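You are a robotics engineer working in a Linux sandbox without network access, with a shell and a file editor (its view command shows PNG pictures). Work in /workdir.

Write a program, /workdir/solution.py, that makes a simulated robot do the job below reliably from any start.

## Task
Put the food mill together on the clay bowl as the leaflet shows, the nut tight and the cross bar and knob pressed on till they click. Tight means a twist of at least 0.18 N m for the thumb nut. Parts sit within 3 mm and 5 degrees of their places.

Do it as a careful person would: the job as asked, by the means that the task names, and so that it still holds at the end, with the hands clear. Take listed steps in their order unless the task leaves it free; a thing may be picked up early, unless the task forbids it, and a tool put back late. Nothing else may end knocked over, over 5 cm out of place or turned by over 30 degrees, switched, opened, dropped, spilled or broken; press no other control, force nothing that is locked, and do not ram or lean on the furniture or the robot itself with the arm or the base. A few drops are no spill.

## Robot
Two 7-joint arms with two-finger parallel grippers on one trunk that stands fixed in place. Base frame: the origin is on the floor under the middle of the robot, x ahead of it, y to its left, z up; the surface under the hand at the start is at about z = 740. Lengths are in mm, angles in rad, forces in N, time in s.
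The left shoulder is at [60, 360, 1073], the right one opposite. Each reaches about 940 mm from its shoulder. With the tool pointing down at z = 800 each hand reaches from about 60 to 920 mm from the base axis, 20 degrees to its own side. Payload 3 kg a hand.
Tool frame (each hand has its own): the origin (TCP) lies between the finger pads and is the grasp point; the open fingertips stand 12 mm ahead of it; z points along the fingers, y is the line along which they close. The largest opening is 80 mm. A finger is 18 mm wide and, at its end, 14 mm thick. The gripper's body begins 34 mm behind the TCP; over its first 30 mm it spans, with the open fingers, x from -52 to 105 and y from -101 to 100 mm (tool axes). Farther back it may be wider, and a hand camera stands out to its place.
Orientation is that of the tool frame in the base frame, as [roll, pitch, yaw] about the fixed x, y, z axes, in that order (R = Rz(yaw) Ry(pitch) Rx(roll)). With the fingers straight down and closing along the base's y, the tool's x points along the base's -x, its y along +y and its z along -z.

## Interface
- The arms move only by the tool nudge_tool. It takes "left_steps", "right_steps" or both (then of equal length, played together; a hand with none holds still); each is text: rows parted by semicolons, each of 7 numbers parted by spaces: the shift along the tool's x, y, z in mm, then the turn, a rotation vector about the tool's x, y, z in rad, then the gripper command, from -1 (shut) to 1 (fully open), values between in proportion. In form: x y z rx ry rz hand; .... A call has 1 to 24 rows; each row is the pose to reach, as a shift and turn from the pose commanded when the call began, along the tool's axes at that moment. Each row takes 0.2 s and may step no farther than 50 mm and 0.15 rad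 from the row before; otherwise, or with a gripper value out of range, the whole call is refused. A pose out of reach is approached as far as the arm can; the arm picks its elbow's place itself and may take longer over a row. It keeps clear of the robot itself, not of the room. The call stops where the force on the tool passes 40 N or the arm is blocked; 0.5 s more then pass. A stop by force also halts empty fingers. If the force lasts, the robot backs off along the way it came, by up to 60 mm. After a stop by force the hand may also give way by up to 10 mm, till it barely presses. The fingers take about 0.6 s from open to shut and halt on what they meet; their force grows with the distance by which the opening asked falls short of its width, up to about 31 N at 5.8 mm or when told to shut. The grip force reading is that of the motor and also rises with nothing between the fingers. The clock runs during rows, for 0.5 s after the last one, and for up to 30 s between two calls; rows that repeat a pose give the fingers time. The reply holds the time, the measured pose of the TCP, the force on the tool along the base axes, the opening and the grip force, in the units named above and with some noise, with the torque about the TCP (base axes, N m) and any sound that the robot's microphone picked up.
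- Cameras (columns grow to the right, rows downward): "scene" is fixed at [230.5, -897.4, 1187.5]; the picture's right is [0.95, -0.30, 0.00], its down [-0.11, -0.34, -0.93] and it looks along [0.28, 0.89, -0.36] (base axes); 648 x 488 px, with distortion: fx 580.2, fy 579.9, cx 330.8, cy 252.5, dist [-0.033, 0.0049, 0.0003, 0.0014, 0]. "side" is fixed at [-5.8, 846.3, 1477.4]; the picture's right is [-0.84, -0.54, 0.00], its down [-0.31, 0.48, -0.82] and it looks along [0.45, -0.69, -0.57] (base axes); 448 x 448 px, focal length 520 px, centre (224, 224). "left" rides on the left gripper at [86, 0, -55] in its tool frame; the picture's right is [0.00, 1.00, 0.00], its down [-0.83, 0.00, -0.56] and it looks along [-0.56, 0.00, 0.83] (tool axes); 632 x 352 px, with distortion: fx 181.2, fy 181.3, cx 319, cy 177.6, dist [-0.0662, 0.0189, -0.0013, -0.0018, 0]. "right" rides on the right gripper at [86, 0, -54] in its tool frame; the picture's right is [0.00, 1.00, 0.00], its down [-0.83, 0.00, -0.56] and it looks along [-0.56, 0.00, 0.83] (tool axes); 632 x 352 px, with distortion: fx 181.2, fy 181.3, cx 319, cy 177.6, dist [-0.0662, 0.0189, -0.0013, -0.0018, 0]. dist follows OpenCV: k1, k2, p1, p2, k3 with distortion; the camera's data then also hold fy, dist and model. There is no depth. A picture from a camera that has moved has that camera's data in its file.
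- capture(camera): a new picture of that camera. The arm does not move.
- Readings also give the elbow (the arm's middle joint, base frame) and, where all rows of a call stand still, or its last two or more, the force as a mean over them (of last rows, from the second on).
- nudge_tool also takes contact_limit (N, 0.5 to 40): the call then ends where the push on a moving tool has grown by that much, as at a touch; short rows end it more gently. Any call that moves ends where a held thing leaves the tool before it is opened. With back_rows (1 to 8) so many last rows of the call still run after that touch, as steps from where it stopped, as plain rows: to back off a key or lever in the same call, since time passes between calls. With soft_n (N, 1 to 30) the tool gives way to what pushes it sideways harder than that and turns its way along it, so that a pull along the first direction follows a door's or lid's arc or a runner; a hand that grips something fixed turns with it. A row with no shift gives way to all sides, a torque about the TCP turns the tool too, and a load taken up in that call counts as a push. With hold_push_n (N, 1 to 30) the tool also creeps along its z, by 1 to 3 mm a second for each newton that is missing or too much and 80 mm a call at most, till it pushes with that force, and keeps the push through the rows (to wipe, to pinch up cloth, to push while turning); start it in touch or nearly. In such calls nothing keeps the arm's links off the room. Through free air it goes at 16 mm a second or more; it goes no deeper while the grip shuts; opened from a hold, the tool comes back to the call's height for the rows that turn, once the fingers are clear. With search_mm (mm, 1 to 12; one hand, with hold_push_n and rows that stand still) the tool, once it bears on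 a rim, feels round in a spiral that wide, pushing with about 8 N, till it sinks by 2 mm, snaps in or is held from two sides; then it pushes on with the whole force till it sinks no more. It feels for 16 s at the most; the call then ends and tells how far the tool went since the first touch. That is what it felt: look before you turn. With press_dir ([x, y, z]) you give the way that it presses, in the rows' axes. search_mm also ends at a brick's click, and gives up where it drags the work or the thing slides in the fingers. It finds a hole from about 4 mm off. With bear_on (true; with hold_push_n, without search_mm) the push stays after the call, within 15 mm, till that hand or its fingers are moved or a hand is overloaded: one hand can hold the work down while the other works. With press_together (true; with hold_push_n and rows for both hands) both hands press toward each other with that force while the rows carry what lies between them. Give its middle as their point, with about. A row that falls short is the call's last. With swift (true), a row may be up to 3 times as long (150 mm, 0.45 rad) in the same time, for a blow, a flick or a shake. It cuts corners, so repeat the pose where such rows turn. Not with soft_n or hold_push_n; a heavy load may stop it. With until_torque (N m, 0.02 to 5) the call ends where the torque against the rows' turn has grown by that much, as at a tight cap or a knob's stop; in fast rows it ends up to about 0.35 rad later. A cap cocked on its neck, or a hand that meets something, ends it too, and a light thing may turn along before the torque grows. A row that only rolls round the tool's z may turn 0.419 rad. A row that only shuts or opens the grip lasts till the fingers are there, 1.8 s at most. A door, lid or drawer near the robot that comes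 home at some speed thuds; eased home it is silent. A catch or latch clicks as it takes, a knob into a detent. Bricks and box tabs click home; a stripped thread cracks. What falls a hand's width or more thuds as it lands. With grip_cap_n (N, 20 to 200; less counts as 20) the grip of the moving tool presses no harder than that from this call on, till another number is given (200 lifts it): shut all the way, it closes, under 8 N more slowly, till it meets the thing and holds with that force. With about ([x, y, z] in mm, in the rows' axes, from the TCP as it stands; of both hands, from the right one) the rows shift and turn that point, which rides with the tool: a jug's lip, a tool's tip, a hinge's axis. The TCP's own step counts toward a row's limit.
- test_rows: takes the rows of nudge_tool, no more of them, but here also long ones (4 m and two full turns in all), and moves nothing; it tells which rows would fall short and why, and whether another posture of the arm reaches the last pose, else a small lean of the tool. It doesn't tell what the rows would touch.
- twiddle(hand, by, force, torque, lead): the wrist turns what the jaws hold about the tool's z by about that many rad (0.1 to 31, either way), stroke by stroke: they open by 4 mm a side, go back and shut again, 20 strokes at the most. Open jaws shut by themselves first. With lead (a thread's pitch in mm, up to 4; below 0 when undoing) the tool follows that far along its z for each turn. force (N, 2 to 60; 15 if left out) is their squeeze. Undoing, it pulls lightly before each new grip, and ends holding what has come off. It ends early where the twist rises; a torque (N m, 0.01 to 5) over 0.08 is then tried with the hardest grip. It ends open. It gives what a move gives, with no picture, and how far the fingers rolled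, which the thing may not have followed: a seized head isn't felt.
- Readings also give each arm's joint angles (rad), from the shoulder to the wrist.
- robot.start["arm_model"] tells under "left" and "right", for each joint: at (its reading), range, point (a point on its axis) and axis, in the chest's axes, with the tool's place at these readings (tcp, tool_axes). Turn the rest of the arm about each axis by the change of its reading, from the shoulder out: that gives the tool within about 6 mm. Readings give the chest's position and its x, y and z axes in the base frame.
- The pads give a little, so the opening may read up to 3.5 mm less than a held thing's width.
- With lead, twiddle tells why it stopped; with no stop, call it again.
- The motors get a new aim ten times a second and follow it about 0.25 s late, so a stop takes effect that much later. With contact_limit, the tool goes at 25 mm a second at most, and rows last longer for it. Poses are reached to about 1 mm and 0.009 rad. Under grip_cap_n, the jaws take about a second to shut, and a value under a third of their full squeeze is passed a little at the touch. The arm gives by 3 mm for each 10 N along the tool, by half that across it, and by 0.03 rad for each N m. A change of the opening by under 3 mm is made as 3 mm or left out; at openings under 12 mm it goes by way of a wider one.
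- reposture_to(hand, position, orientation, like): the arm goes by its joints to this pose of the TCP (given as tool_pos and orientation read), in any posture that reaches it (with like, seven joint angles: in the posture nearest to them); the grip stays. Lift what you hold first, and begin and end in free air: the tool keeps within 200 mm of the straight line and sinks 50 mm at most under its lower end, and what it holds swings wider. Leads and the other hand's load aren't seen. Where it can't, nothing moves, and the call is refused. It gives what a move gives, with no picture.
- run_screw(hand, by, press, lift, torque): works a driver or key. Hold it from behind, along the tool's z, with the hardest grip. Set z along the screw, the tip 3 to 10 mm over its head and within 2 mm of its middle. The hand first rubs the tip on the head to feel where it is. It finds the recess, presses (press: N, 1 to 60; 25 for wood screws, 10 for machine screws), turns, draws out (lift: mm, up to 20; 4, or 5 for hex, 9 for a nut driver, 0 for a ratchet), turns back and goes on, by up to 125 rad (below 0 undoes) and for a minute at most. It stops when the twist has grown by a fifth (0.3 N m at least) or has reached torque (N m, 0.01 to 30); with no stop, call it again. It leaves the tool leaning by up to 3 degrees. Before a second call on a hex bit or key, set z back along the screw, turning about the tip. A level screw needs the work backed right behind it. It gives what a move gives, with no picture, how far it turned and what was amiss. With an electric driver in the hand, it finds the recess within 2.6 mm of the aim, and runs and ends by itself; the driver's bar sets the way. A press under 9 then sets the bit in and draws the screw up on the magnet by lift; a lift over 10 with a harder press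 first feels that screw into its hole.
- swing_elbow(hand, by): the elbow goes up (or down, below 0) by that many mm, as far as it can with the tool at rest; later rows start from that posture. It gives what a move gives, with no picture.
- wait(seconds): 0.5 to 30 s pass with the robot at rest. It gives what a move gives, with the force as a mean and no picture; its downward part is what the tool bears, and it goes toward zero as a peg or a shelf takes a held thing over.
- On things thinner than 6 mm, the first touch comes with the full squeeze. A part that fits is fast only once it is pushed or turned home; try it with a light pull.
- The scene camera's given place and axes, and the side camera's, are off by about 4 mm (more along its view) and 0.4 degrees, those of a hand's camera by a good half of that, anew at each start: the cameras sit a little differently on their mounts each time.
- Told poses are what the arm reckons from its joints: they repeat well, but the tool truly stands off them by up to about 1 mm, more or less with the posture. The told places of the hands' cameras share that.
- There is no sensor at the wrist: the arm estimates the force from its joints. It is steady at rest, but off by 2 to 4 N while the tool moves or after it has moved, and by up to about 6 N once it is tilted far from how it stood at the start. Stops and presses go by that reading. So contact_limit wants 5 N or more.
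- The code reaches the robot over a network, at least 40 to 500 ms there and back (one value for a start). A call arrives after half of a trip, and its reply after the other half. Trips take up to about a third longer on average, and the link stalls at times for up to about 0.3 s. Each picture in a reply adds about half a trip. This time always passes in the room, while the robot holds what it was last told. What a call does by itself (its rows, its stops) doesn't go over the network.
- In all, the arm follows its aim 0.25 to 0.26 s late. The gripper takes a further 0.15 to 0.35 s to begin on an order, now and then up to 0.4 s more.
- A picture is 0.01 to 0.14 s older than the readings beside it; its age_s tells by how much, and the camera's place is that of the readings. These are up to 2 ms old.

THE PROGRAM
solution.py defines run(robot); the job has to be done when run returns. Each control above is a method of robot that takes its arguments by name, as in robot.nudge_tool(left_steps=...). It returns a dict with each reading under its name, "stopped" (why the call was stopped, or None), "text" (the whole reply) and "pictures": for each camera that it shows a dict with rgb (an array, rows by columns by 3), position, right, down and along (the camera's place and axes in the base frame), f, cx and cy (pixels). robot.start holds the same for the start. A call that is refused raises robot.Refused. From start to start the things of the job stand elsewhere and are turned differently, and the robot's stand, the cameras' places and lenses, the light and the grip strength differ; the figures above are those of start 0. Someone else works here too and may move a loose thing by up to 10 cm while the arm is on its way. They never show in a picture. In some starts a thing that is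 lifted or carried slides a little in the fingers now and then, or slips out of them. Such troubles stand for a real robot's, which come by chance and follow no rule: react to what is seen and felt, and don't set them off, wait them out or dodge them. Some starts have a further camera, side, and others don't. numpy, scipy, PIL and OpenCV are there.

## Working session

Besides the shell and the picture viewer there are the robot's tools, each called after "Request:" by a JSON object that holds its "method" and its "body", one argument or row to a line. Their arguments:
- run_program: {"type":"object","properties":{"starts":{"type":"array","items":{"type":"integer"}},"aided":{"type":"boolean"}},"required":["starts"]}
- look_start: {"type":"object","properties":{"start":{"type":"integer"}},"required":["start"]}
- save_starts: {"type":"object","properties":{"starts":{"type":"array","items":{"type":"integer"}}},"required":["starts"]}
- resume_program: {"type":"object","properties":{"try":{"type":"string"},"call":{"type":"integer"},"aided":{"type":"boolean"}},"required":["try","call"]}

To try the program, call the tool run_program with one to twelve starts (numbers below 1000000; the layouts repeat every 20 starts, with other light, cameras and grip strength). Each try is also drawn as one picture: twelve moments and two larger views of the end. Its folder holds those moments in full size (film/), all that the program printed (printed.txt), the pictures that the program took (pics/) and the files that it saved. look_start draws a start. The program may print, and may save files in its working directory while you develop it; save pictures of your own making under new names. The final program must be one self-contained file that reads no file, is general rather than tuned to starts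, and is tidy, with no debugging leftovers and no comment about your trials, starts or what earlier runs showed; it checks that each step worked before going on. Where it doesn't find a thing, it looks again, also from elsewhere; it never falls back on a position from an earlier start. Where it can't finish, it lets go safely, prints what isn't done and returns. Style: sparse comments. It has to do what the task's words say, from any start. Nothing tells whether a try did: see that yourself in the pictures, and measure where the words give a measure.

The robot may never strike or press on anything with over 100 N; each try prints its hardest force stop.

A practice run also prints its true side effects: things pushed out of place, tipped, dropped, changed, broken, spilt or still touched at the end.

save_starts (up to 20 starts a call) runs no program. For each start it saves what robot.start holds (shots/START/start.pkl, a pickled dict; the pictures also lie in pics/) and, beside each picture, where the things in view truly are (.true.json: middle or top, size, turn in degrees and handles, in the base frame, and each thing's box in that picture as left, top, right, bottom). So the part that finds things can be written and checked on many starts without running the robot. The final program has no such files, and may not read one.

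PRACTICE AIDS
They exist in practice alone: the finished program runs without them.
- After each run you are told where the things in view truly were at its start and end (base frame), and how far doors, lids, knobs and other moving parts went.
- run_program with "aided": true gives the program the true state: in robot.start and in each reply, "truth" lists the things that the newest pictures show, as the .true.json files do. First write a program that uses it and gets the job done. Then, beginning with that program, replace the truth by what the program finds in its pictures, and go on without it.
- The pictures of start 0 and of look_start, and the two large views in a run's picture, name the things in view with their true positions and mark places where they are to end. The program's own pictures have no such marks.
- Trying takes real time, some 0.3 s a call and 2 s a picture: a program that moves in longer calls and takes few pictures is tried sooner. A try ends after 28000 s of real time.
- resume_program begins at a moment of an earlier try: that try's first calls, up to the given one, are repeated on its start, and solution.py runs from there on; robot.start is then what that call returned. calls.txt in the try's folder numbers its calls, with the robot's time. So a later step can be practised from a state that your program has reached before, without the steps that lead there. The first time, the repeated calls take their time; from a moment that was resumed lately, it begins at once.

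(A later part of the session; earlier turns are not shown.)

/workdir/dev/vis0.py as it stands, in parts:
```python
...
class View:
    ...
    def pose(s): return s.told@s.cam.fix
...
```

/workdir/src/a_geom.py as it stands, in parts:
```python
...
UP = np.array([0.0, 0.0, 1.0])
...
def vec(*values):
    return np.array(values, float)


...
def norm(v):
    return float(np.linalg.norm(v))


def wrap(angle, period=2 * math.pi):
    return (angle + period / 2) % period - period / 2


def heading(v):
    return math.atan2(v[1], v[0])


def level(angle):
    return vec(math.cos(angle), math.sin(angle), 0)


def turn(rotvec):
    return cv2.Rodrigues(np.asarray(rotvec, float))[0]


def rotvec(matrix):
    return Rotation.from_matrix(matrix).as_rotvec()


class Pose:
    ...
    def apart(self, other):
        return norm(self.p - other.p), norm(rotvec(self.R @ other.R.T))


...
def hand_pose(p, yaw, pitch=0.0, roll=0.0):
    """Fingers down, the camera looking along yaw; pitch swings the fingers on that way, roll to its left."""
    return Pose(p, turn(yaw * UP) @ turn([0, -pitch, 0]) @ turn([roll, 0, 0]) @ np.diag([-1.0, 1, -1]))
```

```bash
cd /workdir; cat runs/018_start11/printed.txt | cut -c1-250
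```

```text
[509.1  86.3 898.1] [508.7  14.8 892.6]
grip 576.6 yaw -44.8 T [-0.13  0.05 -0.06] F [0.4 1.4 0.1] gap 24.0 20.3 RF [0.3, 1.3, 2.4] [-0.09, 0.15, -0.1] [508.4, 14.7, 894.6] []
90 579.4 yaw -134.7 T [-0.37 -0.01  0.21] F [4.2 0.5 0.1] gap 23.8 19.7 RF [-3.1, 2.4, 1.8] [0.01, 0.13, -0.04] [507.4, 15.5, 894.7] []
     [('hopper', -89.0), ('paddle', -103.0), ('nk arm', -95.0), ('mb nut', -64.0)]
-4 581.3 yaw -131.1 T [-0.18 -0.12 -0.02] F [0.1 1.7 0.1] gap 23.6 19.6 RF [0.2, 1.3, 1.2] [-0.01, 0.07, -0.13] [509.1, 14.3, 894.7] []
     [('hopper', -89.0), ('paddle', -101.0), ('nk arm', -93.0), ('mb nut', -63.0)]
-8 583.3 yaw -126.9 T [-0.18 -0.08 -0.14] F [-0.5  1.9  0.4] gap 23.6 18.9 RF [0.6, 1.3, 1.8] [-0.02, 0.07, -0.14] [508.8, 14.6, 894.7] []
     [('hopper', -89.0), ('paddle', -97.0), ('nk arm', -89.0), ('mb nut', -58.0)]
-12 585.2 yaw -123.2 T [-0.2  -0.04 -0.24] F [-1.8  1.8  0.8] gap 23.6 19.2 RF [3.4, 1.5, 1.6] [0.02, 0.09, -0.17] [509.7, 14.3, 894.7] []
     [('hopper', -89.0), ('paddle', -94.0), ('nk arm', -87.0), ('mb nut', -56.0)]
-16 587.2 yaw -119.2 T [-0.05 -0.06 -0.3 ] F [-2.7  3.3  0.9] gap 23.6 19.2 RF [3.7, 1.2, 1.2] [0.02, 0.09, -0.18] [509.7, 14.1, 894.7] []
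     [('hopper', -89.0), ('paddle', -95.0), ('nk arm', -87.0), ('mb nut', -52.0)]
-20 589.2 yaw -115.4 T [-0.14  0.05 -0.38] F [-3.   3.1  0.6] gap 23.6 19.4 RF [3.9, 1.2, 1.0] [-0.02, 0.1, -0.18] [509.8, 14.0, 894.7] []
     [('hopper', -89.0), ('paddle', -94.0), ('nk arm', -87.0), ('mb nut', -49.0)]
-30 591.3 yaw -105.3 T [-0.25 -0.06 -0.14] F [-1.5  2.7  0. ] gap 23.6 18.9 RF [3.1, 1.2, 1.8] [-0.02, 0.1, -0.17] [509.7, 14.0, 894.7] []
     [('hopper', -89.0), ('paddle', -94.0), ('nk arm', -87.0), ('mb nut', -38.0)]
open 593.6 yaw -104.7 T [-0.26 -0.02  0.05] F [ 0.3  2.  -0.2] gap 32.8 0.1 RF [0.7, 1.5, 2.2] [0.04, 0.13, -0.05] [508.7, 14.6, 894.8] []
     [('hopper', -89.0), ('paddle', -96.0), ('nk arm', -88.0), ('mb nut', -39.0)]
grip 597.6 yaw -45.2 T [-0.16 -0.08 -0.2 ] F [-0.8  1.  -0.1] gap 25.2 20.2 RF [1.2, 1.3, 2.3] [-0.01, 0.11, -0.14] [509.1, 14.4, 894.8] []
45 599.9 yaw -89.6 T [-0.36 -0.01  0.04] F [3.  3.3 0.2] gap 24.4 21.3 RF [-2.9, 0.5, 2.3] [-0.1, 0.06, -0.08] [507.4, 14.8, 894.5] []
     [('hopper', -89.0), ('paddle', -103.0), ('nk arm', -95.0), ('mb nut', -61.0)]
90 603.1 yaw -134.5 T [-0.23 -0.13  0.12] F [1.8 1.6 0.1] gap 23.6 20.0 RF [-1.4, 0.8, 2.1] [-0.16, 0.04, -0.04] [508.3, 14.4, 894.4] []
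     [('hopper', -89.0), ('paddle', -101.0), ('nk arm', -93.0), ('mb nut', -66.0)]
open 605.7 yaw -135.0 T [-0.2   0.05 -0.06] F [0.1 1.7 0.1] gap 32.8 0.1 RF [0.7, 0.9, 3.0] [-0.05, 0.06, -0.03] [508.7, 14.4, 894.6] []
grip 609.4 yaw -44.7 T [-0.14  0.09  0.09] F [2.1 1.3 0.2] gap 23.6 19.0 RF [-0.6, 1.5, 3.0] [-0.22, 0.05, 0.01] [508.2, 14.6, 894.6] []
45 612.1 yaw -89.7 T [-0.1  -0.02 -0.22] F [ 0.6  1.3 -0.5] gap 24.4 18.8 RF [0.8, 1.4, 2.6] [-0.21, 0.03, -0.05] [508.6, 14.5, 894.7] []
     [('hopper', -90.0), ('paddle', -100.0), ('nk arm', -93.0), ('mb nut', -74.0)]
90 615.3 yaw -135.0 T [-0.19  0.02 -0.24] F [-0.7  1.3  0.3] gap 23.8 17.3 RF [2.1, 0.8, 2.4] [-0.11, 0.15, -0.01] [509.2, 14.6, 894.8] []
     [('hopper', -90.0), ('paddle', -96.0), ('nk arm', -88.0), ('mb nut', -70.0)]
open 617.6 yaw -135.0 T [-0.19  0.02 -0.17] F [0.1 1.6 0.3] gap 32.8 0.1 RF [0.9, 0.9, 2.4] [-0.1, 0.16, 0.01] [508.8, 14.7, 894.8] []
grip 621.2 yaw -44.8 T [-0.13  0.03  0.03] F [-0.1  1.1 -0.1] gap 23.8 20.0 RF [1.5, 0.6, 2.6] [-0.06, 0.08, -0.1] [509.1, 14.6, 894.8] []
45 623.5 yaw -89.7 T [-0.21  0.02  0.01] F [1.9 2.2 0.8] gap 24.8 19.2 RF [0.3, 0.7, 3.0] [-0.17, -0.07, -0.14] [508.8, 14.7, 894.8] []
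     [('hopper', -90.0), ('paddle', -101.0), ('nk arm', -93.0), ('mb nut', -79.0)]
90 626.7 yaw -134.8 T [-0.16  0.13 -0.05] F [ 1.2  0.7 -0.2] gap 24.8 16.8 RF [0.8, 0.5, 2.6] [-0.18, -0.02, -0.13] [509.0, 14.6, 894.8] []
     [('hopper', -90.0), ('paddle', -100.0), ('nk arm', -93.0), ('mb nut', -78.0)]
open 629.3 yaw -134.8 T [-0.13  0.11 -0.03] F [ 0.8  0.8 -0.3] gap 32.8 0.1 RF [0.8, 0.5, 2.6] [-0.19, -0.01, -0.14] [508.9, 14.6, 894.8] []
```

```bash
cd /workdir
cat > tmp/fing.py <<'EOF'
import pickle,cv2,numpy as np
ims=[]
for s,h in ((0,'left'),(0,'right'),(3,'left'),(11,'right')):
    d=pickle.load(open(f'shots/{s}/start.pkl','rb')); im=d['pictures'][h]['rgb'][...,::-1]
    ims.append(cv2.resize(np.ascontiguousarray(im[205:352,190:450][::-1,::-1]),None,fx=3.6,fy=3.6,interpolation=cv2.INTER_CUBIC))
cv2.imwrite('tmp/a.png',np.vstack([np.hstack(ims[:2]),np.hstack(ims[2:])]))
import json
for s in range(20):
    T={}
    import glob
    for f in glob.glob(f'shots/{s}/pics/*.true.json'):
        j=json.load(open(f)); j=j if isinstance(j,list) else j.get('things',j)
        for t in j: T[t['name']]=t
    d=pickle.load(open(f'shots/{s}/start.pkl','rb'))
    out=f"{s:2d} L{np.round(d['left_tool_pos']).astype(int)} R{np.round(d['right_tool_pos']).astype(int)} "
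    for n in ('clay bowl','mill hopper','sieve disc','mill paddle','mill spring','cross bar','crank arm','thumb nut','crank knob','instruction leaflet'):
        if n in T:
            c=T[n]['centre']; out+=f"{n.split()[-1][:3]}({c[0]:.0f},{c[1]:.0f}) "
    print(out)
EOF
python3 tmp/fing.py
```

```text
 0 L[ 515  138 1113] R[ 563 -328 1113] bow(462,95) hop(576,420) dis(353,308) pad(580,-110) spr(275,-260) bar(468,-207) arm(664,-91) nut(551,-404) kno(618,-319) lea(826,-194) 
 1 L[ 436  364 1014] R[ 641 -142 1014] bow(524,185) hop(593,486) dis(330,330) pad(551,-16) spr(335,148) bar(415,-85) arm(301,210) nut(638,-147) kno(550,-222) lea(820,-144) 
 2 L[ 482   51 1036] R[ 480 -452 1110] bow(533,32) hop(698,328) dis(342,299) pad(348,7) spr(420,-395) bar(437,-202) arm(676,-19) nut(537,-308) kno(326,-454) lea(747,-328) 
 3 L[ 551  187 1083] R[ 660 -217 1065] bow(700,130) hop(940,394) dis(655,341) pad(752,-49) spr(462,-268) bar(615,-158) arm(526,209) nut(850,-220) kno(695,-212) lea(997,-119) 
 4 L[ 526  251 1062] R[ 657 -192 1026] bow(690,176) hop(731,446) dis(497,131) pad(659,-417) spr(403,-75) bar(546,-107) arm(628,-311) nut(727,-76) kno(660,-183) lea(875,-150) 
 5 L[ 628  183 1043] R[ 482 -291 1020] bow(573,91) hop(558,423) dis(378,150) pad(617,-77) spr(510,-40) bar(439,-196) arm(349,-151) nut(530,-274) kno(591,-372) lea(801,-224) 
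 6 L[ 479   78 1063] R[ 552 -421 1085] bow(638,16) hop(621,342) dis(466,51) pad(868,27) spr(683,-313) bar(541,-214) arm(687,-136) nut(797,-389) kno(677,-433) 
 7 L[ 626  172 1011] R[ 498 -289 1108] bow(768,62) hop(763,316) dis(518,347) pad(549,25) spr(464,-88) bar(614,-241) arm(481,-165) nut(795,-232) kno(777,-354) 
 8 L[ 633  163 1038] R[ 471 -327 1088] bow(580,38) hop(677,359) dis(412,270) pad(621,-184) spr(346,-168) bar(490,-215) arm(353,109) nut(342,-286) kno(570,-314) lea(817,-329) 
 9 L[ 554  311 1092] R[ 533 -209 1028] bow(532,156) hop(633,432) dis(409,408) pad(615,-111) spr(316,-89) bar(484,-131) arm(413,-145) nut(621,-250) kno(518,-330) lea(852,-241) 
10 L[ 489  292 1054] R[ 408  -43 1090] bow(609,219) hop(661,596) dis(372,322) pad(642,-134) spr(648,25) bar(409,-41) arm(399,131) nut(412,-261) kno(533,-77) 
11 L[ 476  197 1054] R[ 488 -248 1049] bow(509,87) hop(672,412) dis(402,306) pad(578,-96) spr(456,-378) bar(437,-152) arm(272,-86) nut(363,-416) kno(573,-192) lea(806,-145) 
12 L[ 549  245 1056] R[ 548 -248 1044] bow(550,130) hop(672,424) dis(413,368) pad(623,-77) spr(640,-292) bar(478,-118) arm(368,-17) nut(561,-283) kno(673,-192) lea(839,-238) 
13 L[ 498  230 1029] R[ 509 -213 1041] bow(673,138) hop(738,450) dis(441,266) pad(622,-67) spr(724,-124) bar(474,-90) arm(395,-107) nut(300,-196) kno(603,-191) lea(872,-234) 
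14 L[ 535  107 1052] R[ 550 -428 1103] bow(456,-5) hop(669,332) dis(379,180) pad(661,7) spr(370,-154) bar(487,-243) arm(431,-292) nut(647,-218) kno(537,-501) lea(821,-389) 
15 L[ 624  135 1060] R[ 480 -312 1046] bow(572,41) hop(472,355) dis(389,46) pad(643,-188) spr(563,-118) bar(488,-223) arm(598,-398) nut(634,-414) kno(327,-140) lea(849,-247) 
16 L[ 482   58 1015] R[ 487 -402 1059] bow(551,23) hop(458,345) dis(352,22) pad(564,-208) spr(285,-235) bar(440,-215) arm(487,-447) nut(662,-326) kno(580,-378) lea(810,-276) 
17 L[ 459  308 1021] R[ 502 -175 1090] bow(590,163) hop(599,508) dis(487,384) pad(626,-8) spr(376,-90) bar(450,-87) arm(480,-266) nut(688,-145) kno(539,-122) lea(839,-101) 
18 L[ 501  308 1020] R[ 610 -258 1040] bow(495,221) hop(688,567) dis(694,253) pad(691,48) spr(442,-85) bar(549,-45) arm(591,-274) nut(695,-108) kno(460,-265) lea(913,-100) 
19 L[ 576  293 1088] R[ 522 -278 1025] bow(660,136) hop(801,395) dis(536,448) pad(704,-62) spr(481,-259) bar(554,-99) arm(663,-305) nut(739,-194) kno(539,-338) lea(889,-190) 
```

View /workdir/tmp/a.png

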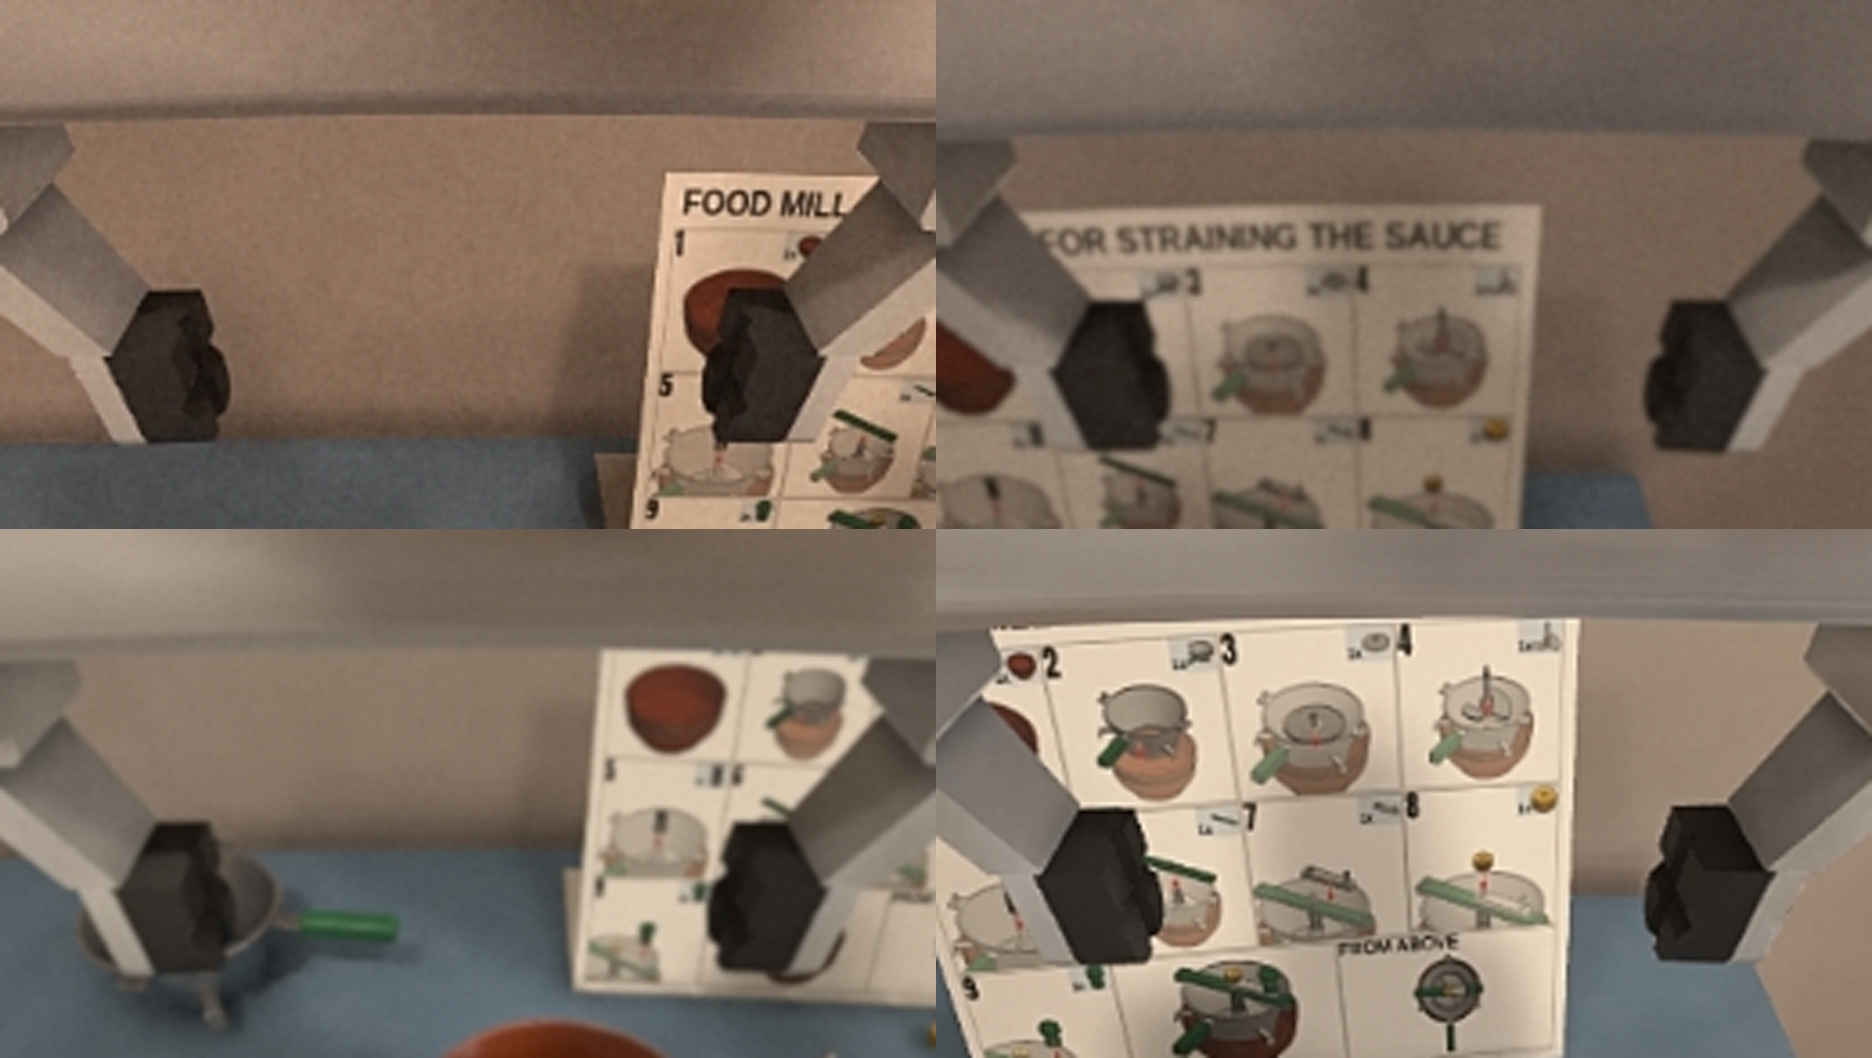

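```bash
cd /workdir && cat > dev/arm1.py <<'EOF'

DOWN = np.diag([-1.0, 1, -1])
class Arm:
    def __init__(self, robot, name):
        self.robot, self.name = robot, name
        self.side = 1 if name == "left" else -1
        self.shoulder = vec(60, 360 * self.side, 1073)
        self.read(robot.start)
        self.opening = 80
    def read(self, reply):
        self.pose = Pose(reply[self.name + "_tool_pos"], Rotation.from_euler("xyz", reply[self.name + "_orientation"]).as_matrix())
        self.gap = reply[self.name + "_finger_gap"]; self.q=reply[self.name+'_joint angles']
    def polar(self, pose):
        out = pose.p - self.shoulder
        yaw = Pose(R=pose.R @ DOWN).yaw
        mid = -0.785 * self.side
        swing = rotvec(turn(-yaw * UP) @ pose.R @ DOWN)
        return vec(norm(out[:2]), heading(out), out[2], mid + wrap(yaw - heading(out) - mid), *swing)
    def unpolar(self, v):
        return Pose(self.shoulder + v[0] * level(v[1]) + v[2] * UP, turn((v[1] + v[3]) * UP) @ turn(v[4:]) @ DOWN)
    def path(self, a, b):
        va, vb = self.polar(a), self.polar(b)
        for n in itertools.count(1):
            poses = [self.unpolar(va + (vb - va) * k / n) for k in range(n + 1)]
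            if all(d < 48 and r < .145 for d, r in map(Pose.apart, poses, poses[1:])): return poses[1:]
    def rows(self, poses):
        steps = [self.pose.inv @ p for p in poses]
        return "; ".join(" ".join(f"{v:.4f}" for v in (*s.p, *rotvec(s.R), self.opening / 40 - 1)) for s in steps)
    def go(self, goal):
        for _ in range(4):
            poses = self.path(self.pose, goal)
            r = self.robot.nudge_tool(**{self.name + "_steps": self.rows(poses[:20])}); self.read(r)
            if len(poses) <= 20: break
        d, a = self.pose.apart(goal)
        print(self.name, r['time_s'], np.round(self.pose.p), 'off %.1f %.3f' % (d, a), self.q, r['stopped'] or '')
def run(robot):
    import pickle
    log = []
    arms = [Arm(robot, 'left'), Arm(robot, 'right')]
    def snap(a, tag):
        r = robot.capture(camera=a.name)
        log.append(dict(tag=tag, cam=a.name, pic=r['pictures'][a.name], p=a.pose.p, R=a.pose.R, gap=a.gap, truth=r.get('truth')))
    for a in arms:
        if a.name in robot.start['pictures']: log.append(dict(tag='start', cam=a.name, pic=robot.start['pictures'][a.name], p=a.pose.p, R=a.pose.R, gap=a.gap, truth=robot.start.get('truth')))
    for c in ('scene','side'):
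        if c in robot.start['pictures']: log.append(dict(tag='start', cam=c, pic=robot.start['pictures'][c]))
    park = lambda a: hand_pose((400, 480 * a.side, 1075), 0, -.17)
    arms[1].go(park(arms[1]))
    for a in arms:
        for k,(x, y, yaw) in enumerate(((380, 110, 0), (680, 130, 0), (760, 430, 0), (600, 470, -1.2))):
            a.opening = 30 if k==1 else 80
            a.go(hand_pose((x, y * a.side, 1075), yaw * a.side, -.17)); snap(a, 'survey')
        a.go(park(a)); snap(a, 'survey')
    pickle.dump(log, open('log.pkl', 'wb'))
EOF
cat src/a_geom.py dev/arm1.py > solution.py
```

```text
(no output)
```

Request:
{"method": "run_program", "body": {
  "starts": [20,21,22,23,24,25],
  "aided": true
}}

```text
start 20: the program ran to its end; ended at 30 s after 21 calls; force stops 0; side effects: none; picture: runs/019_start20/film.png
truly, at the start (base frame, mm): clay bowl middle [462.0, 95.0, 781.0], turned -90.0 degrees; mill hopper middle [576.0, 420.0, 780.0], turned -176.0 degrees; sieve disc middle [353.0, 308.0, 750.0], turned -17.0 degrees; mill paddle middle [580.0, -110.0, 786.0], turned -90.0 degrees; mill spring middle [275.0, -259.0, 757.0], turned 86.0 degrees; crank arm middle [664.0, -91.0, 753.0], turned -77.0 degrees; cross bar middle [468.0, -207.0, 759.0], turned -96.0 degrees; thumb nut middle [551.0, -404.0, 747.0], turned 120.0 degrees; crank knob middle [618.0, -319.0, 759.0], turned -21.0 degrees; instruction leaflet middle [826.0, -193.0, 873.0], turned -90.0 degrees; wide drying board middle [426.0, -223.0, 748.0], turned -96.0 degrees
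truly, at the end (base frame, mm): clay bowl middle [462.0, 95.0, 781.0], turned -90.0 degrees; mill hopper middle [576.0, 420.0, 780.0], turned -176.0 degrees; sieve disc middle [353.0, 308.0, 750.0], turned -17.0 degrees; mill paddle middle [580.0, -110.0, 786.0], turned -90.0 degrees; mill spring middle [275.0, -259.0, 757.0], turned 86.0 degrees; crank arm middle [664.0, -91.0, 753.0], turned -77.0 degrees; cross bar middle [468.0, -207.0, 759.0], turned -96.0 degrees; thumb nut middle [551.0, -404.0, 747.0], turned 120.0 degrees; crank knob middle [618.0, -319.0, 759.0], turned -21.0 degrees; wide drying board middle [426.0, -223.0, 748.0], turned -96.0 degrees
right 2.0 [ 399. -480. 1075.] off 0.9 0.005 [-0.129, -0.494, -0.166, 2.519, -0.131, 1.274, -0.22] 
left 4.2 [ 380.  110. 1075.] off 0.3 0.004 [0.365, -0.361, 0.237, 2.407, 0.185, 1.234, 0.503] 
left 6.8 [ 680.  132. 1075.] off 1.5 0.004 [0.232, 0.471, 0.134, 1.379, 0.0, 1.459, 0.36] 
left 9.3 [ 759.  430. 1075.] off 0.8 0.004 [-0.098, 0.663, 0.003, 1.063, -0.016, 1.588, -0.096] 
left 12.3 [ 600.  469. 1074.] off 1.0 0.006 [-0.218, 0.024, 0.068, 2.026, -0.187, 1.129, -1.265] 
left 15.2 [ 400.  479. 1075.] off 0.9 0.005 [-0.347, -0.485, 0.033, 2.519, -0.04, 1.265, -0.298] 
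right 18.2 [ 380. -110. 1076.] off 0.7 0.002 [0.244, -0.372, 0.349, 2.4, 0.225, 1.248, 0.475] 
right 20.8 [ 681. -130. 1075.] off 0.8 0.004 [0.148, 0.482, 0.25, 1.374, -0.049, 1.459, 0.387] 
right 23.6 [ 760. -430. 1073.] off 1.6 0.006 [-0.159, 0.67, 0.103, 1.056, -0.075, 1.592, -0.07] 
right 26.6 [ 600. -470. 1074.] off 1.2 0.010 [-0.326, 0.023, 0.175, 2.032, -0.183, 1.122, -1.269] 
right 29.5 [ 400. -479. 1076.] off 1.6 0.010 [-0.478, -0.485, 0.154, 2.51, 0.01, 1.279, -0.346]

start 21: the program ran to its end; ended at 26 s after 21 calls; force stops 0; side effects: none; picture: runs/019_start21/film.png
truly, at the start (base frame, mm): clay bowl middle [524.0, 185.0, 781.0], turned -94.0 degrees; mill hopper middle [593.0, 486.0, 780.0], turned -148.0 degrees; sieve disc middle [330.0, 330.0, 750.0], turned -91.0 degrees; mill paddle middle [551.0, -16.0, 786.0], turned 107.0 degrees; mill spring middle [335.0, 148.0, 757.0], turned -89.0 degrees; crank arm middle [302.0, 210.0, 753.0], turned -26.0 degrees; cross bar middle [415.0, -85.0, 759.0], turned -97.0 degrees; thumb nut middle [637.0, -147.0, 747.0], turned 99.0 degrees; crank knob middle [550.0, -222.0, 759.0], turned 24.0 degrees; wide drying board middle [373.0, -100.0, 748.0], turned -97.0 degrees
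truly, at the end (base frame, mm): clay bowl middle [524.0, 185.0, 781.0], turned -94.0 degrees; mill hopper middle [593.0, 486.0, 780.0], turned -148.0 degrees; sieve disc middle [330.0, 330.0, 750.0], turned -91.0 degrees; mill paddle middle [551.0, -16.0, 786.0], turned 107.0 degrees; mill spring middle [335.0, 148.0, 757.0], turned -89.0 degrees; crank arm middle [302.0, 210.0, 753.0], turned -26.0 degrees; cross bar middle [415.0, -85.0, 759.0], turned -97.0 degrees; thumb nut middle [637.0, -147.0, 747.0], turned 99.0 degrees; crank knob middle [550.0, -222.0, 759.0], turned 24.0 degrees
right 2.8 [ 400. -480. 1074.] off 0.9 0.006 [0.136, -0.529, -0.408, 2.513, -0.243, 1.297, -0.122] 
left 4.6 [ 380.  110. 1074.] off 0.9 0.002 [0.264, -0.37, 0.332, 2.403, 0.218, 1.243, 0.478] 
left 6.7 [ 681.  131. 1075.] off 1.5 0.003 [0.159, 0.48, 0.232, 1.374, -0.044, 1.461, 0.384] 
left 8.8 [ 760.  428. 1076.] off 1.8 0.004 [-0.148, 0.661, 0.089, 1.066, -0.066, 1.585, -0.073] 
left 11.7 [ 600.  470. 1075.] off 0.7 0.003 [-0.307, 0.028, 0.159, 2.023, -0.192, 1.136, -1.265] 
left 14.2 [ 401.  480. 1074.] off 1.6 0.009 [-0.463, -0.487, 0.134, 2.519, 0.014, 1.264, -0.351] 
right 16.8 [ 382. -109. 1074.] off 2.5 0.011 [0.49, -0.34, 0.12, 2.395, 0.141, 1.234, 0.552] 
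right 18.9 [ 681. -130. 1076.] off 1.0 0.008 [0.368, 0.466, -0.042, 1.379, 0.079, 1.456, 0.307] 
right 21.1 [ 759. -430. 1075.] off 1.2 0.006 [-0.002, 0.661, -0.152, 1.072, 0.072, 1.583, -0.131] 
right 23.6 [ 600. -470. 1074.] off 0.6 0.010 [-0.063, 0.023, -0.089, 2.028, -0.182, 1.126, -1.279] 
right 26.2 [ 400. -479. 1077.] off 2.5 0.009 [-0.211, -0.485, -0.091, 2.51, -0.091, 1.283, -0.248]

start 22: the program ran to its end; ended at 27 s after 21 calls; force stops 0; side effects: none; picture: runs/019_start22/film.png
truly, at the start (base frame, mm): clay bowl middle [533.0, 32.0, 781.0], turned -88.0 degrees; mill hopper middle [698.0, 329.0, 780.0], turned -163.0 degrees; sieve disc middle [342.0, 299.0, 750.0], turned 175.0 degrees; mill paddle middle [348.0, 7.0, 786.0], turned 25.0 degrees; mill spring middle [420.0, -395.0, 757.0], turned -95.0 degrees; crank arm middle [676.0, -19.0, 753.0], turned 95.0 degrees; cross bar middle [437.0, -202.0, 759.0], turned -88.0 degrees; thumb nut middle [537.0, -308.0, 747.0], turned 138.0 degrees; crank knob middle [326.0, -454.0, 759.0], turned -103.0 degrees; instruction leaflet middle [747.0, -328.0, 873.0], turned -100.0 degrees; wide drying board middle [398.0, -223.0, 748.0], turned -88.0 degrees
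truly, at the end (base frame, mm): clay bowl middle [533.0, 32.0, 781.0], turned -88.0 degrees; mill hopper middle [698.0, 329.0, 780.0], turned -163.0 degrees; sieve disc middle [342.0, 299.0, 750.0], turned 175.0 degrees; mill paddle middle [348.0, 7.0, 786.0], turned 25.0 degrees; mill spring middle [420.0, -395.0, 757.0], turned -95.0 degrees; crank arm middle [676.0, -19.0, 753.0], turned 95.0 degrees; cross bar middle [437.0, -202.0, 759.0], turned -88.0 degrees; thumb nut middle [537.0, -308.0, 747.0], turned 138.0 degrees; crank knob middle [326.0, -454.0, 759.0], turned -103.0 degrees; wide drying board middle [398.0, -223.0, 748.0], turned -88.0 degrees
right 1.6 [ 400. -480. 1075.] off 0.3 0.007 [-0.129, -0.492, -0.169, 2.517, -0.126, 1.274, -0.229] 
left 3.5 [ 380.  110. 1076.] off 0.5 0.008 [0.443, -0.358, 0.166, 2.409, 0.157, 1.227, 0.532] 
left 5.8 [ 680.  130. 1072.] off 3.1 0.012 [0.291, 0.475, 0.059, 1.375, 0.037, 1.463, 0.335] 
left 8.2 [ 759.  431. 1076.] off 1.7 0.007 [-0.058, 0.653, -0.065, 1.08, 0.024, 1.576, -0.108] 
left 11.0 [ 600.  470. 1075.] off 0.3 0.006 [-0.15, 0.028, 0.0, 2.019, -0.187, 1.138, -1.274] 
left 13.7 [ 400.  479. 1075.] off 1.5 0.007 [-0.288, -0.485, -0.019, 2.52, -0.065, 1.267, -0.274] 
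right 16.5 [ 382. -110. 1073.] off 2.2 0.009 [0.241, -0.365, 0.353, 2.398, 0.216, 1.244, 0.48] 
right 19.0 [ 680. -132. 1073.] off 2.8 0.010 [0.143, 0.48, 0.25, 1.381, -0.045, 1.459, 0.389] 
right 21.3 [ 760. -430. 1075.] off 0.4 0.008 [-0.162, 0.665, 0.105, 1.063, -0.07, 1.585, -0.07] 
right 24.1 [ 600. -470. 1075.] off 0.5 0.009 [-0.321, 0.026, 0.175, 2.025, -0.195, 1.133, -1.265] 
right 26.8 [ 399. -478. 1075.] off 2.0 0.012 [-0.478, -0.494, 0.154, 2.519, 0.016, 1.272, -0.344]

start 23: the program ran to its end; ended at 35 s after 21 calls; force stops 0; side effects: none; picture: runs/019_start23/film.png
truly, at the start (base frame, mm): clay bowl middle [700.0, 130.0, 781.0], turned -90.0 degrees; mill hopper middle [940.0, 394.0, 780.0], turned -7.0 degrees; sieve disc middle [655.0, 341.0, 750.0], turned -85.0 degrees; mill paddle middle [752.0, -49.0, 786.0], turned -170.0 degrees; mill spring middle [462.0, -268.0, 757.0], turned 15.0 degrees; crank arm middle [526.0, 209.0, 753.0], turned 11.0 degrees; cross bar middle [615.0, -158.0, 759.0], turned -89.0 degrees; thumb nut middle [850.0, -220.0, 747.0], turned 159.0 degrees; crank knob middle [695.0, -212.0, 759.0], turned 27.0 degrees; wide drying board middle [576.0, -179.0, 748.0], turned -89.0 degrees
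truly, at the end (base frame, mm): clay bowl middle [700.0, 130.0, 781.0], turned -90.0 degrees; mill hopper middle [940.0, 394.0, 780.0], turned -7.0 degrees; sieve disc middle [655.0, 341.0, 750.0], turned -85.0 degrees; mill paddle middle [752.0, -49.0, 786.0], turned -170.0 degrees; mill spring middle [462.0, -268.0, 757.0], turned 15.0 degrees; crank arm middle [526.0, 209.0, 753.0], turned 11.0 degrees; cross bar middle [615.0, -158.0, 759.0], turned -89.0 degrees; thumb nut middle [850.0, -220.0, 747.0], turned 159.0 degrees; crank knob middle [695.0, -212.0, 759.0], turned 27.0 degrees
right 2.0 [ 400. -481. 1075.] off 0.9 0.004 [-0.119, -0.494, -0.178, 2.519, -0.134, 1.276, -0.22] 
left 4.2 [ 379.  110. 1075.] off 0.8 0.004 [0.347, -0.365, 0.255, 2.409, 0.19, 1.232, 0.504] 
left 7.0 [ 681.  129. 1075.] off 1.7 0.005 [0.223, 0.48, 0.154, 1.365, -0.01, 1.466, 0.367] 
left 9.8 [ 759.  430. 1074.] off 1.6 0.002 [-0.106, 0.66, 0.019, 1.07, -0.028, 1.583, -0.087] 
left 13.0 [ 600.  470. 1075.] off 0.6 0.007 [-0.239, 0.026, 0.087, 2.023, -0.182, 1.131, -1.274] 
left 16.2 [ 400.  480. 1076.] off 0.7 0.006 [-0.365, -0.483, 0.047, 2.517, -0.033, 1.269, -0.307] 
right 20.2 [ 381. -111. 1075.] off 0.9 0.004 [0.251, -0.367, 0.337, 2.398, 0.222, 1.251, 0.473] 
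right 23.1 [ 680. -130. 1074.] off 0.7 0.004 [0.154, 0.475, 0.241, 1.384, -0.044, 1.452, 0.384] 
right 26.7 [ 761. -427. 1076.] off 3.3 0.005 [-0.15, 0.663, 0.096, 1.063, -0.07, 1.585, -0.066] 
right 30.8 [ 600. -470. 1076.] off 1.0 0.004 [-0.314, 0.03, 0.164, 2.016, -0.188, 1.141, -1.264] 
right 34.2 [ 400. -481. 1075.] off 1.4 0.005 [-0.466, -0.489, 0.138, 2.519, 0.005, 1.265, -0.356]

start 24: the program ran to its end; ended at 28 s after 21 calls; force stops 0; side effects: none; picture: runs/019_start24/film.png
truly, at the start (base frame, mm): clay bowl middle [690.0, 176.0, 781.0], turned -177.0 degrees; mill hopper middle [731.0, 446.0, 780.0], turned -72.0 degrees; sieve disc middle [497.0, 131.0, 750.0], turned -60.0 degrees; mill paddle middle [659.0, -417.0, 786.0], turned -152.0 degrees; mill spring middle [403.0, -75.0, 750.0], turned 103.0 degrees; crank arm middle [628.0, -311.0, 753.0], turned 171.0 degrees; cross bar middle [546.0, -107.0, 759.0], turned -84.0 degrees; thumb nut middle [727.0, -76.0, 747.0], turned -8.0 degrees; crank knob middle [660.0, -183.0, 759.0], turned -136.0 degrees; wide drying board middle [509.0, -132.0, 748.0], turned -84.0 degrees
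truly, at the end (base frame, mm): clay bowl middle [690.0, 176.0, 781.0], turned -177.0 degrees; mill hopper middle [731.0, 446.0, 780.0], turned -72.0 degrees; sieve disc middle [497.0, 131.0, 750.0], turned -60.0 degrees; mill paddle middle [659.0, -417.0, 786.0], turned -152.0 degrees; mill spring middle [403.0, -75.0, 750.0], turned 103.0 degrees; crank arm middle [628.0, -311.0, 753.0], turned 171.0 degrees; cross bar middle [546.0, -107.0, 759.0], turned -84.0 degrees; thumb nut middle [727.0, -76.0, 747.0], turned -8.0 degrees; crank knob middle [660.0, -183.0, 759.0], turned -136.0 degrees
right 2.0 [ 399. -480. 1075.] off 0.7 0.006 [-0.084, -0.496, -0.211, 2.517, -0.145, 1.279, -0.211] 
left 3.7 [ 380.  110. 1075.] off 0.5 0.006 [0.36, -0.365, 0.243, 2.409, 0.187, 1.23, 0.508] 
left 6.2 [ 680.  130. 1073.] off 1.8 0.009 [0.23, 0.478, 0.141, 1.37, -0.002, 1.464, 0.36] 
left 8.8 [ 759.  430. 1075.] off 0.9 0.006 [-0.099, 0.658, 0.007, 1.07, -0.021, 1.583, -0.087] 
left 11.6 [ 600.  470. 1075.] off 0.2 0.004 [-0.225, 0.028, 0.073, 2.021, -0.183, 1.136, -1.274] 
left 14.4 [ 400.  480. 1075.] off 0.1 0.007 [-0.354, -0.487, 0.038, 2.52, -0.037, 1.264, -0.304] 
right 17.2 [ 381. -110. 1073.] off 2.1 0.005 [0.286, -0.36, 0.311, 2.4, 0.206, 1.241, 0.487] 
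right 19.4 [ 681. -132. 1075.] off 2.2 0.006 [0.175, 0.478, 0.209, 1.375, -0.031, 1.461, 0.379] 
right 21.8 [ 759. -430. 1075.] off 1.1 0.002 [-0.138, 0.66, 0.07, 1.07, -0.054, 1.585, -0.075] 
right 24.5 [ 600. -471. 1074.] off 1.0 0.009 [-0.286, 0.026, 0.136, 2.026, -0.192, 1.126, -1.265] 
right 27.2 [ 400. -479. 1076.] off 1.1 0.008 [-0.405, -0.489, 0.084, 2.519, -0.012, 1.267, -0.326]

start 25: the program ran to its end; ended at 30 s after 21 calls; force stops 0; side effects: none; picture: runs/019_start25/film.png
truly, at the start (base frame, mm): clay bowl middle [573.0, 91.0, 781.0], turned 92.0 degrees; mill hopper middle [558.0, 423.0, 780.0], turned -145.0 degrees; sieve disc middle [378.0, 150.0, 750.0], turned -117.0 degrees; mill paddle middle [617.0, -77.0, 786.0], turned -91.0 degrees; mill spring middle [510.0, -40.0, 757.0], turned -77.0 degrees; crank arm middle [349.0, -151.0, 768.0], turned 105.0 degrees; cross bar middle [439.0, -196.0, 759.0], turned -83.0 degrees; thumb nut middle [530.0, -274.0, 747.0], turned 55.0 degrees; crank knob middle [591.0, -372.0, 759.0], turned 178.0 degrees; instruction leaflet middle [801.0, -224.0, 873.0], turned -94.0 degrees; wide drying board middle [402.0, -221.0, 748.0], turned -83.0 degrees
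truly, at the end (base frame, mm): clay bowl middle [573.0, 91.0, 781.0], turned 92.0 degrees; mill hopper middle [558.0, 423.0, 780.0], turned -145.0 degrees; sieve disc middle [378.0, 150.0, 750.0], turned -117.0 degrees; mill paddle middle [617.0, -77.0, 786.0], turned -91.0 degrees; mill spring middle [510.0, -40.0, 757.0], turned -77.0 degrees; crank arm middle [349.0, -151.0, 768.0], turned 105.0 degrees; cross bar middle [439.0, -196.0, 759.0], turned -83.0 degrees; thumb nut middle [530.0, -274.0, 747.0], turned 55.0 degrees; crank knob middle [591.0, -372.0, 759.0], turned 178.0 degrees; wide drying board middle [402.0, -221.0, 748.0], turned -83.0 degrees
right 1.7 [ 399. -480. 1075.] off 1.0 0.004 [-0.145, -0.494, -0.155, 2.52, -0.122, 1.272, -0.232] 
left 3.0 [ 380.  110. 1074.] off 0.7 0.008 [0.333, -0.367, 0.269, 2.409, 0.194, 1.23, 0.503] 
left 6.5 [ 680.  128. 1073.] off 2.6 0.008 [0.213, 0.48, 0.168, 1.372, -0.014, 1.463, 0.372] 
left 9.1 [ 760.  431. 1074.] off 1.5 0.004 [-0.115, 0.665, 0.031, 1.063, -0.031, 1.585, -0.089] 
left 12.8 [ 600.  470. 1075.] off 0.6 0.006 [-0.248, 0.026, 0.098, 2.023, -0.187, 1.131, -1.265] 
left 15.8 [ 400.  480. 1075.] off 0.5 0.006 [-0.374, -0.48, 0.054, 2.513, -0.03, 1.274, -0.314] 
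right 18.7 [ 382. -110. 1074.] off 1.7 0.008 [0.227, -0.363, 0.361, 2.395, 0.227, 1.251, 0.471] 
right 21.2 [ 680. -131. 1076.] off 1.5 0.003 [0.136, 0.482, 0.264, 1.372, -0.058, 1.464, 0.391] 
right 23.6 [ 759. -431. 1074.] off 1.2 0.010 [-0.171, 0.658, 0.117, 1.077, -0.075, 1.576, -0.066] 
right 26.5 [ 600. -469. 1075.] off 1.0 0.004 [-0.335, 0.026, 0.187, 2.025, -0.192, 1.133, -1.265] 
right 29.4 [ 400. -480. 1075.] off 0.5 0.004 [-0.496, -0.49, 0.166, 2.519, 0.017, 1.267, -0.36]
```

```bash
cd /workdir; ls -lt --time-style=full-iso runs | head -8; cat runs/*_start20/printed.txt | cut -c1-250
```

```text
total 92
drwxr-xr-x 4 agent agent 4096 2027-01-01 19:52:00.660262852 +0000 019_start23
drwxr-xr-x 4 agent agent 4096 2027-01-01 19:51:56.156262662 +0000 019_start21
drwxr-xr-x 4 agent agent 4096 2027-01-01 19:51:42.280262077 +0000 019_start25
drwxr-xr-x 4 agent agent 4096 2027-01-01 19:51:40.328261994 +0000 019_start24
drwxr-xr-x 4 agent agent 4096 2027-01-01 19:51:39.928261978 +0000 019_start22
drwxr-xr-x 4 agent agent 4096 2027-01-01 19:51:39.144261945 +0000 019_start20
drwxr-xr-x 4 agent agent 4096 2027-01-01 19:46:36.900249196 +0000 018_start11
right 2.0 [ 399. -480. 1075.] off 0.9 0.005 [-0.129, -0.494, -0.166, 2.519, -0.131, 1.274, -0.22] 
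left 4.2 [ 380.  110. 1075.] off 0.3 0.004 [0.365, -0.361, 0.237, 2.407, 0.185, 1.234, 0.503] 
left 6.8 [ 680.  132. 1075.] off 1.5 0.004 [0.232, 0.471, 0.134, 1.379, 0.0, 1.459, 0.36] 
left 9.3 [ 759.  430. 1075.] off 0.8 0.004 [-0.098, 0.663, 0.003, 1.063, -0.016, 1.588, -0.096] 
left 12.3 [ 600.  469. 1074.] off 1.0 0.006 [-0.218, 0.024, 0.068, 2.026, -0.187, 1.129, -1.265] 
left 15.2 [ 400.  479. 1075.] off 0.9 0.005 [-0.347, -0.485, 0.033, 2.519, -0.04, 1.265, -0.298] 
right 18.2 [ 380. -110. 1076.] off 0.7 0.002 [0.244, -0.372, 0.349, 2.4, 0.225, 1.248, 0.475] 
right 20.8 [ 681. -130. 1075.] off 0.8 0.004 [0.148, 0.482, 0.25, 1.374, -0.049, 1.459, 0.387] 
right 23.6 [ 760. -430. 1073.] off 1.6 0.006 [-0.159, 0.67, 0.103, 1.056, -0.075, 1.592, -0.07] 
right 26.6 [ 600. -470. 1074.] off 1.2 0.010 [-0.326, 0.023, 0.175, 2.032, -0.183, 1.122, -1.269] 
right 29.5 [ 400. -479. 1076.] off 1.6 0.010 [-0.478, -0.485, 0.154, 2.51, 0.01, 1.279, -0.346] 
```

```bash
cd /workdir
sed -i "s/^        print(self.name, r\['time_s'\]/        if d>5: print(self.name, r['time_s']/" dev/arm1.py && cat src/a_geom.py dev/arm1.py > solution.py
```

```text
(no output)
```

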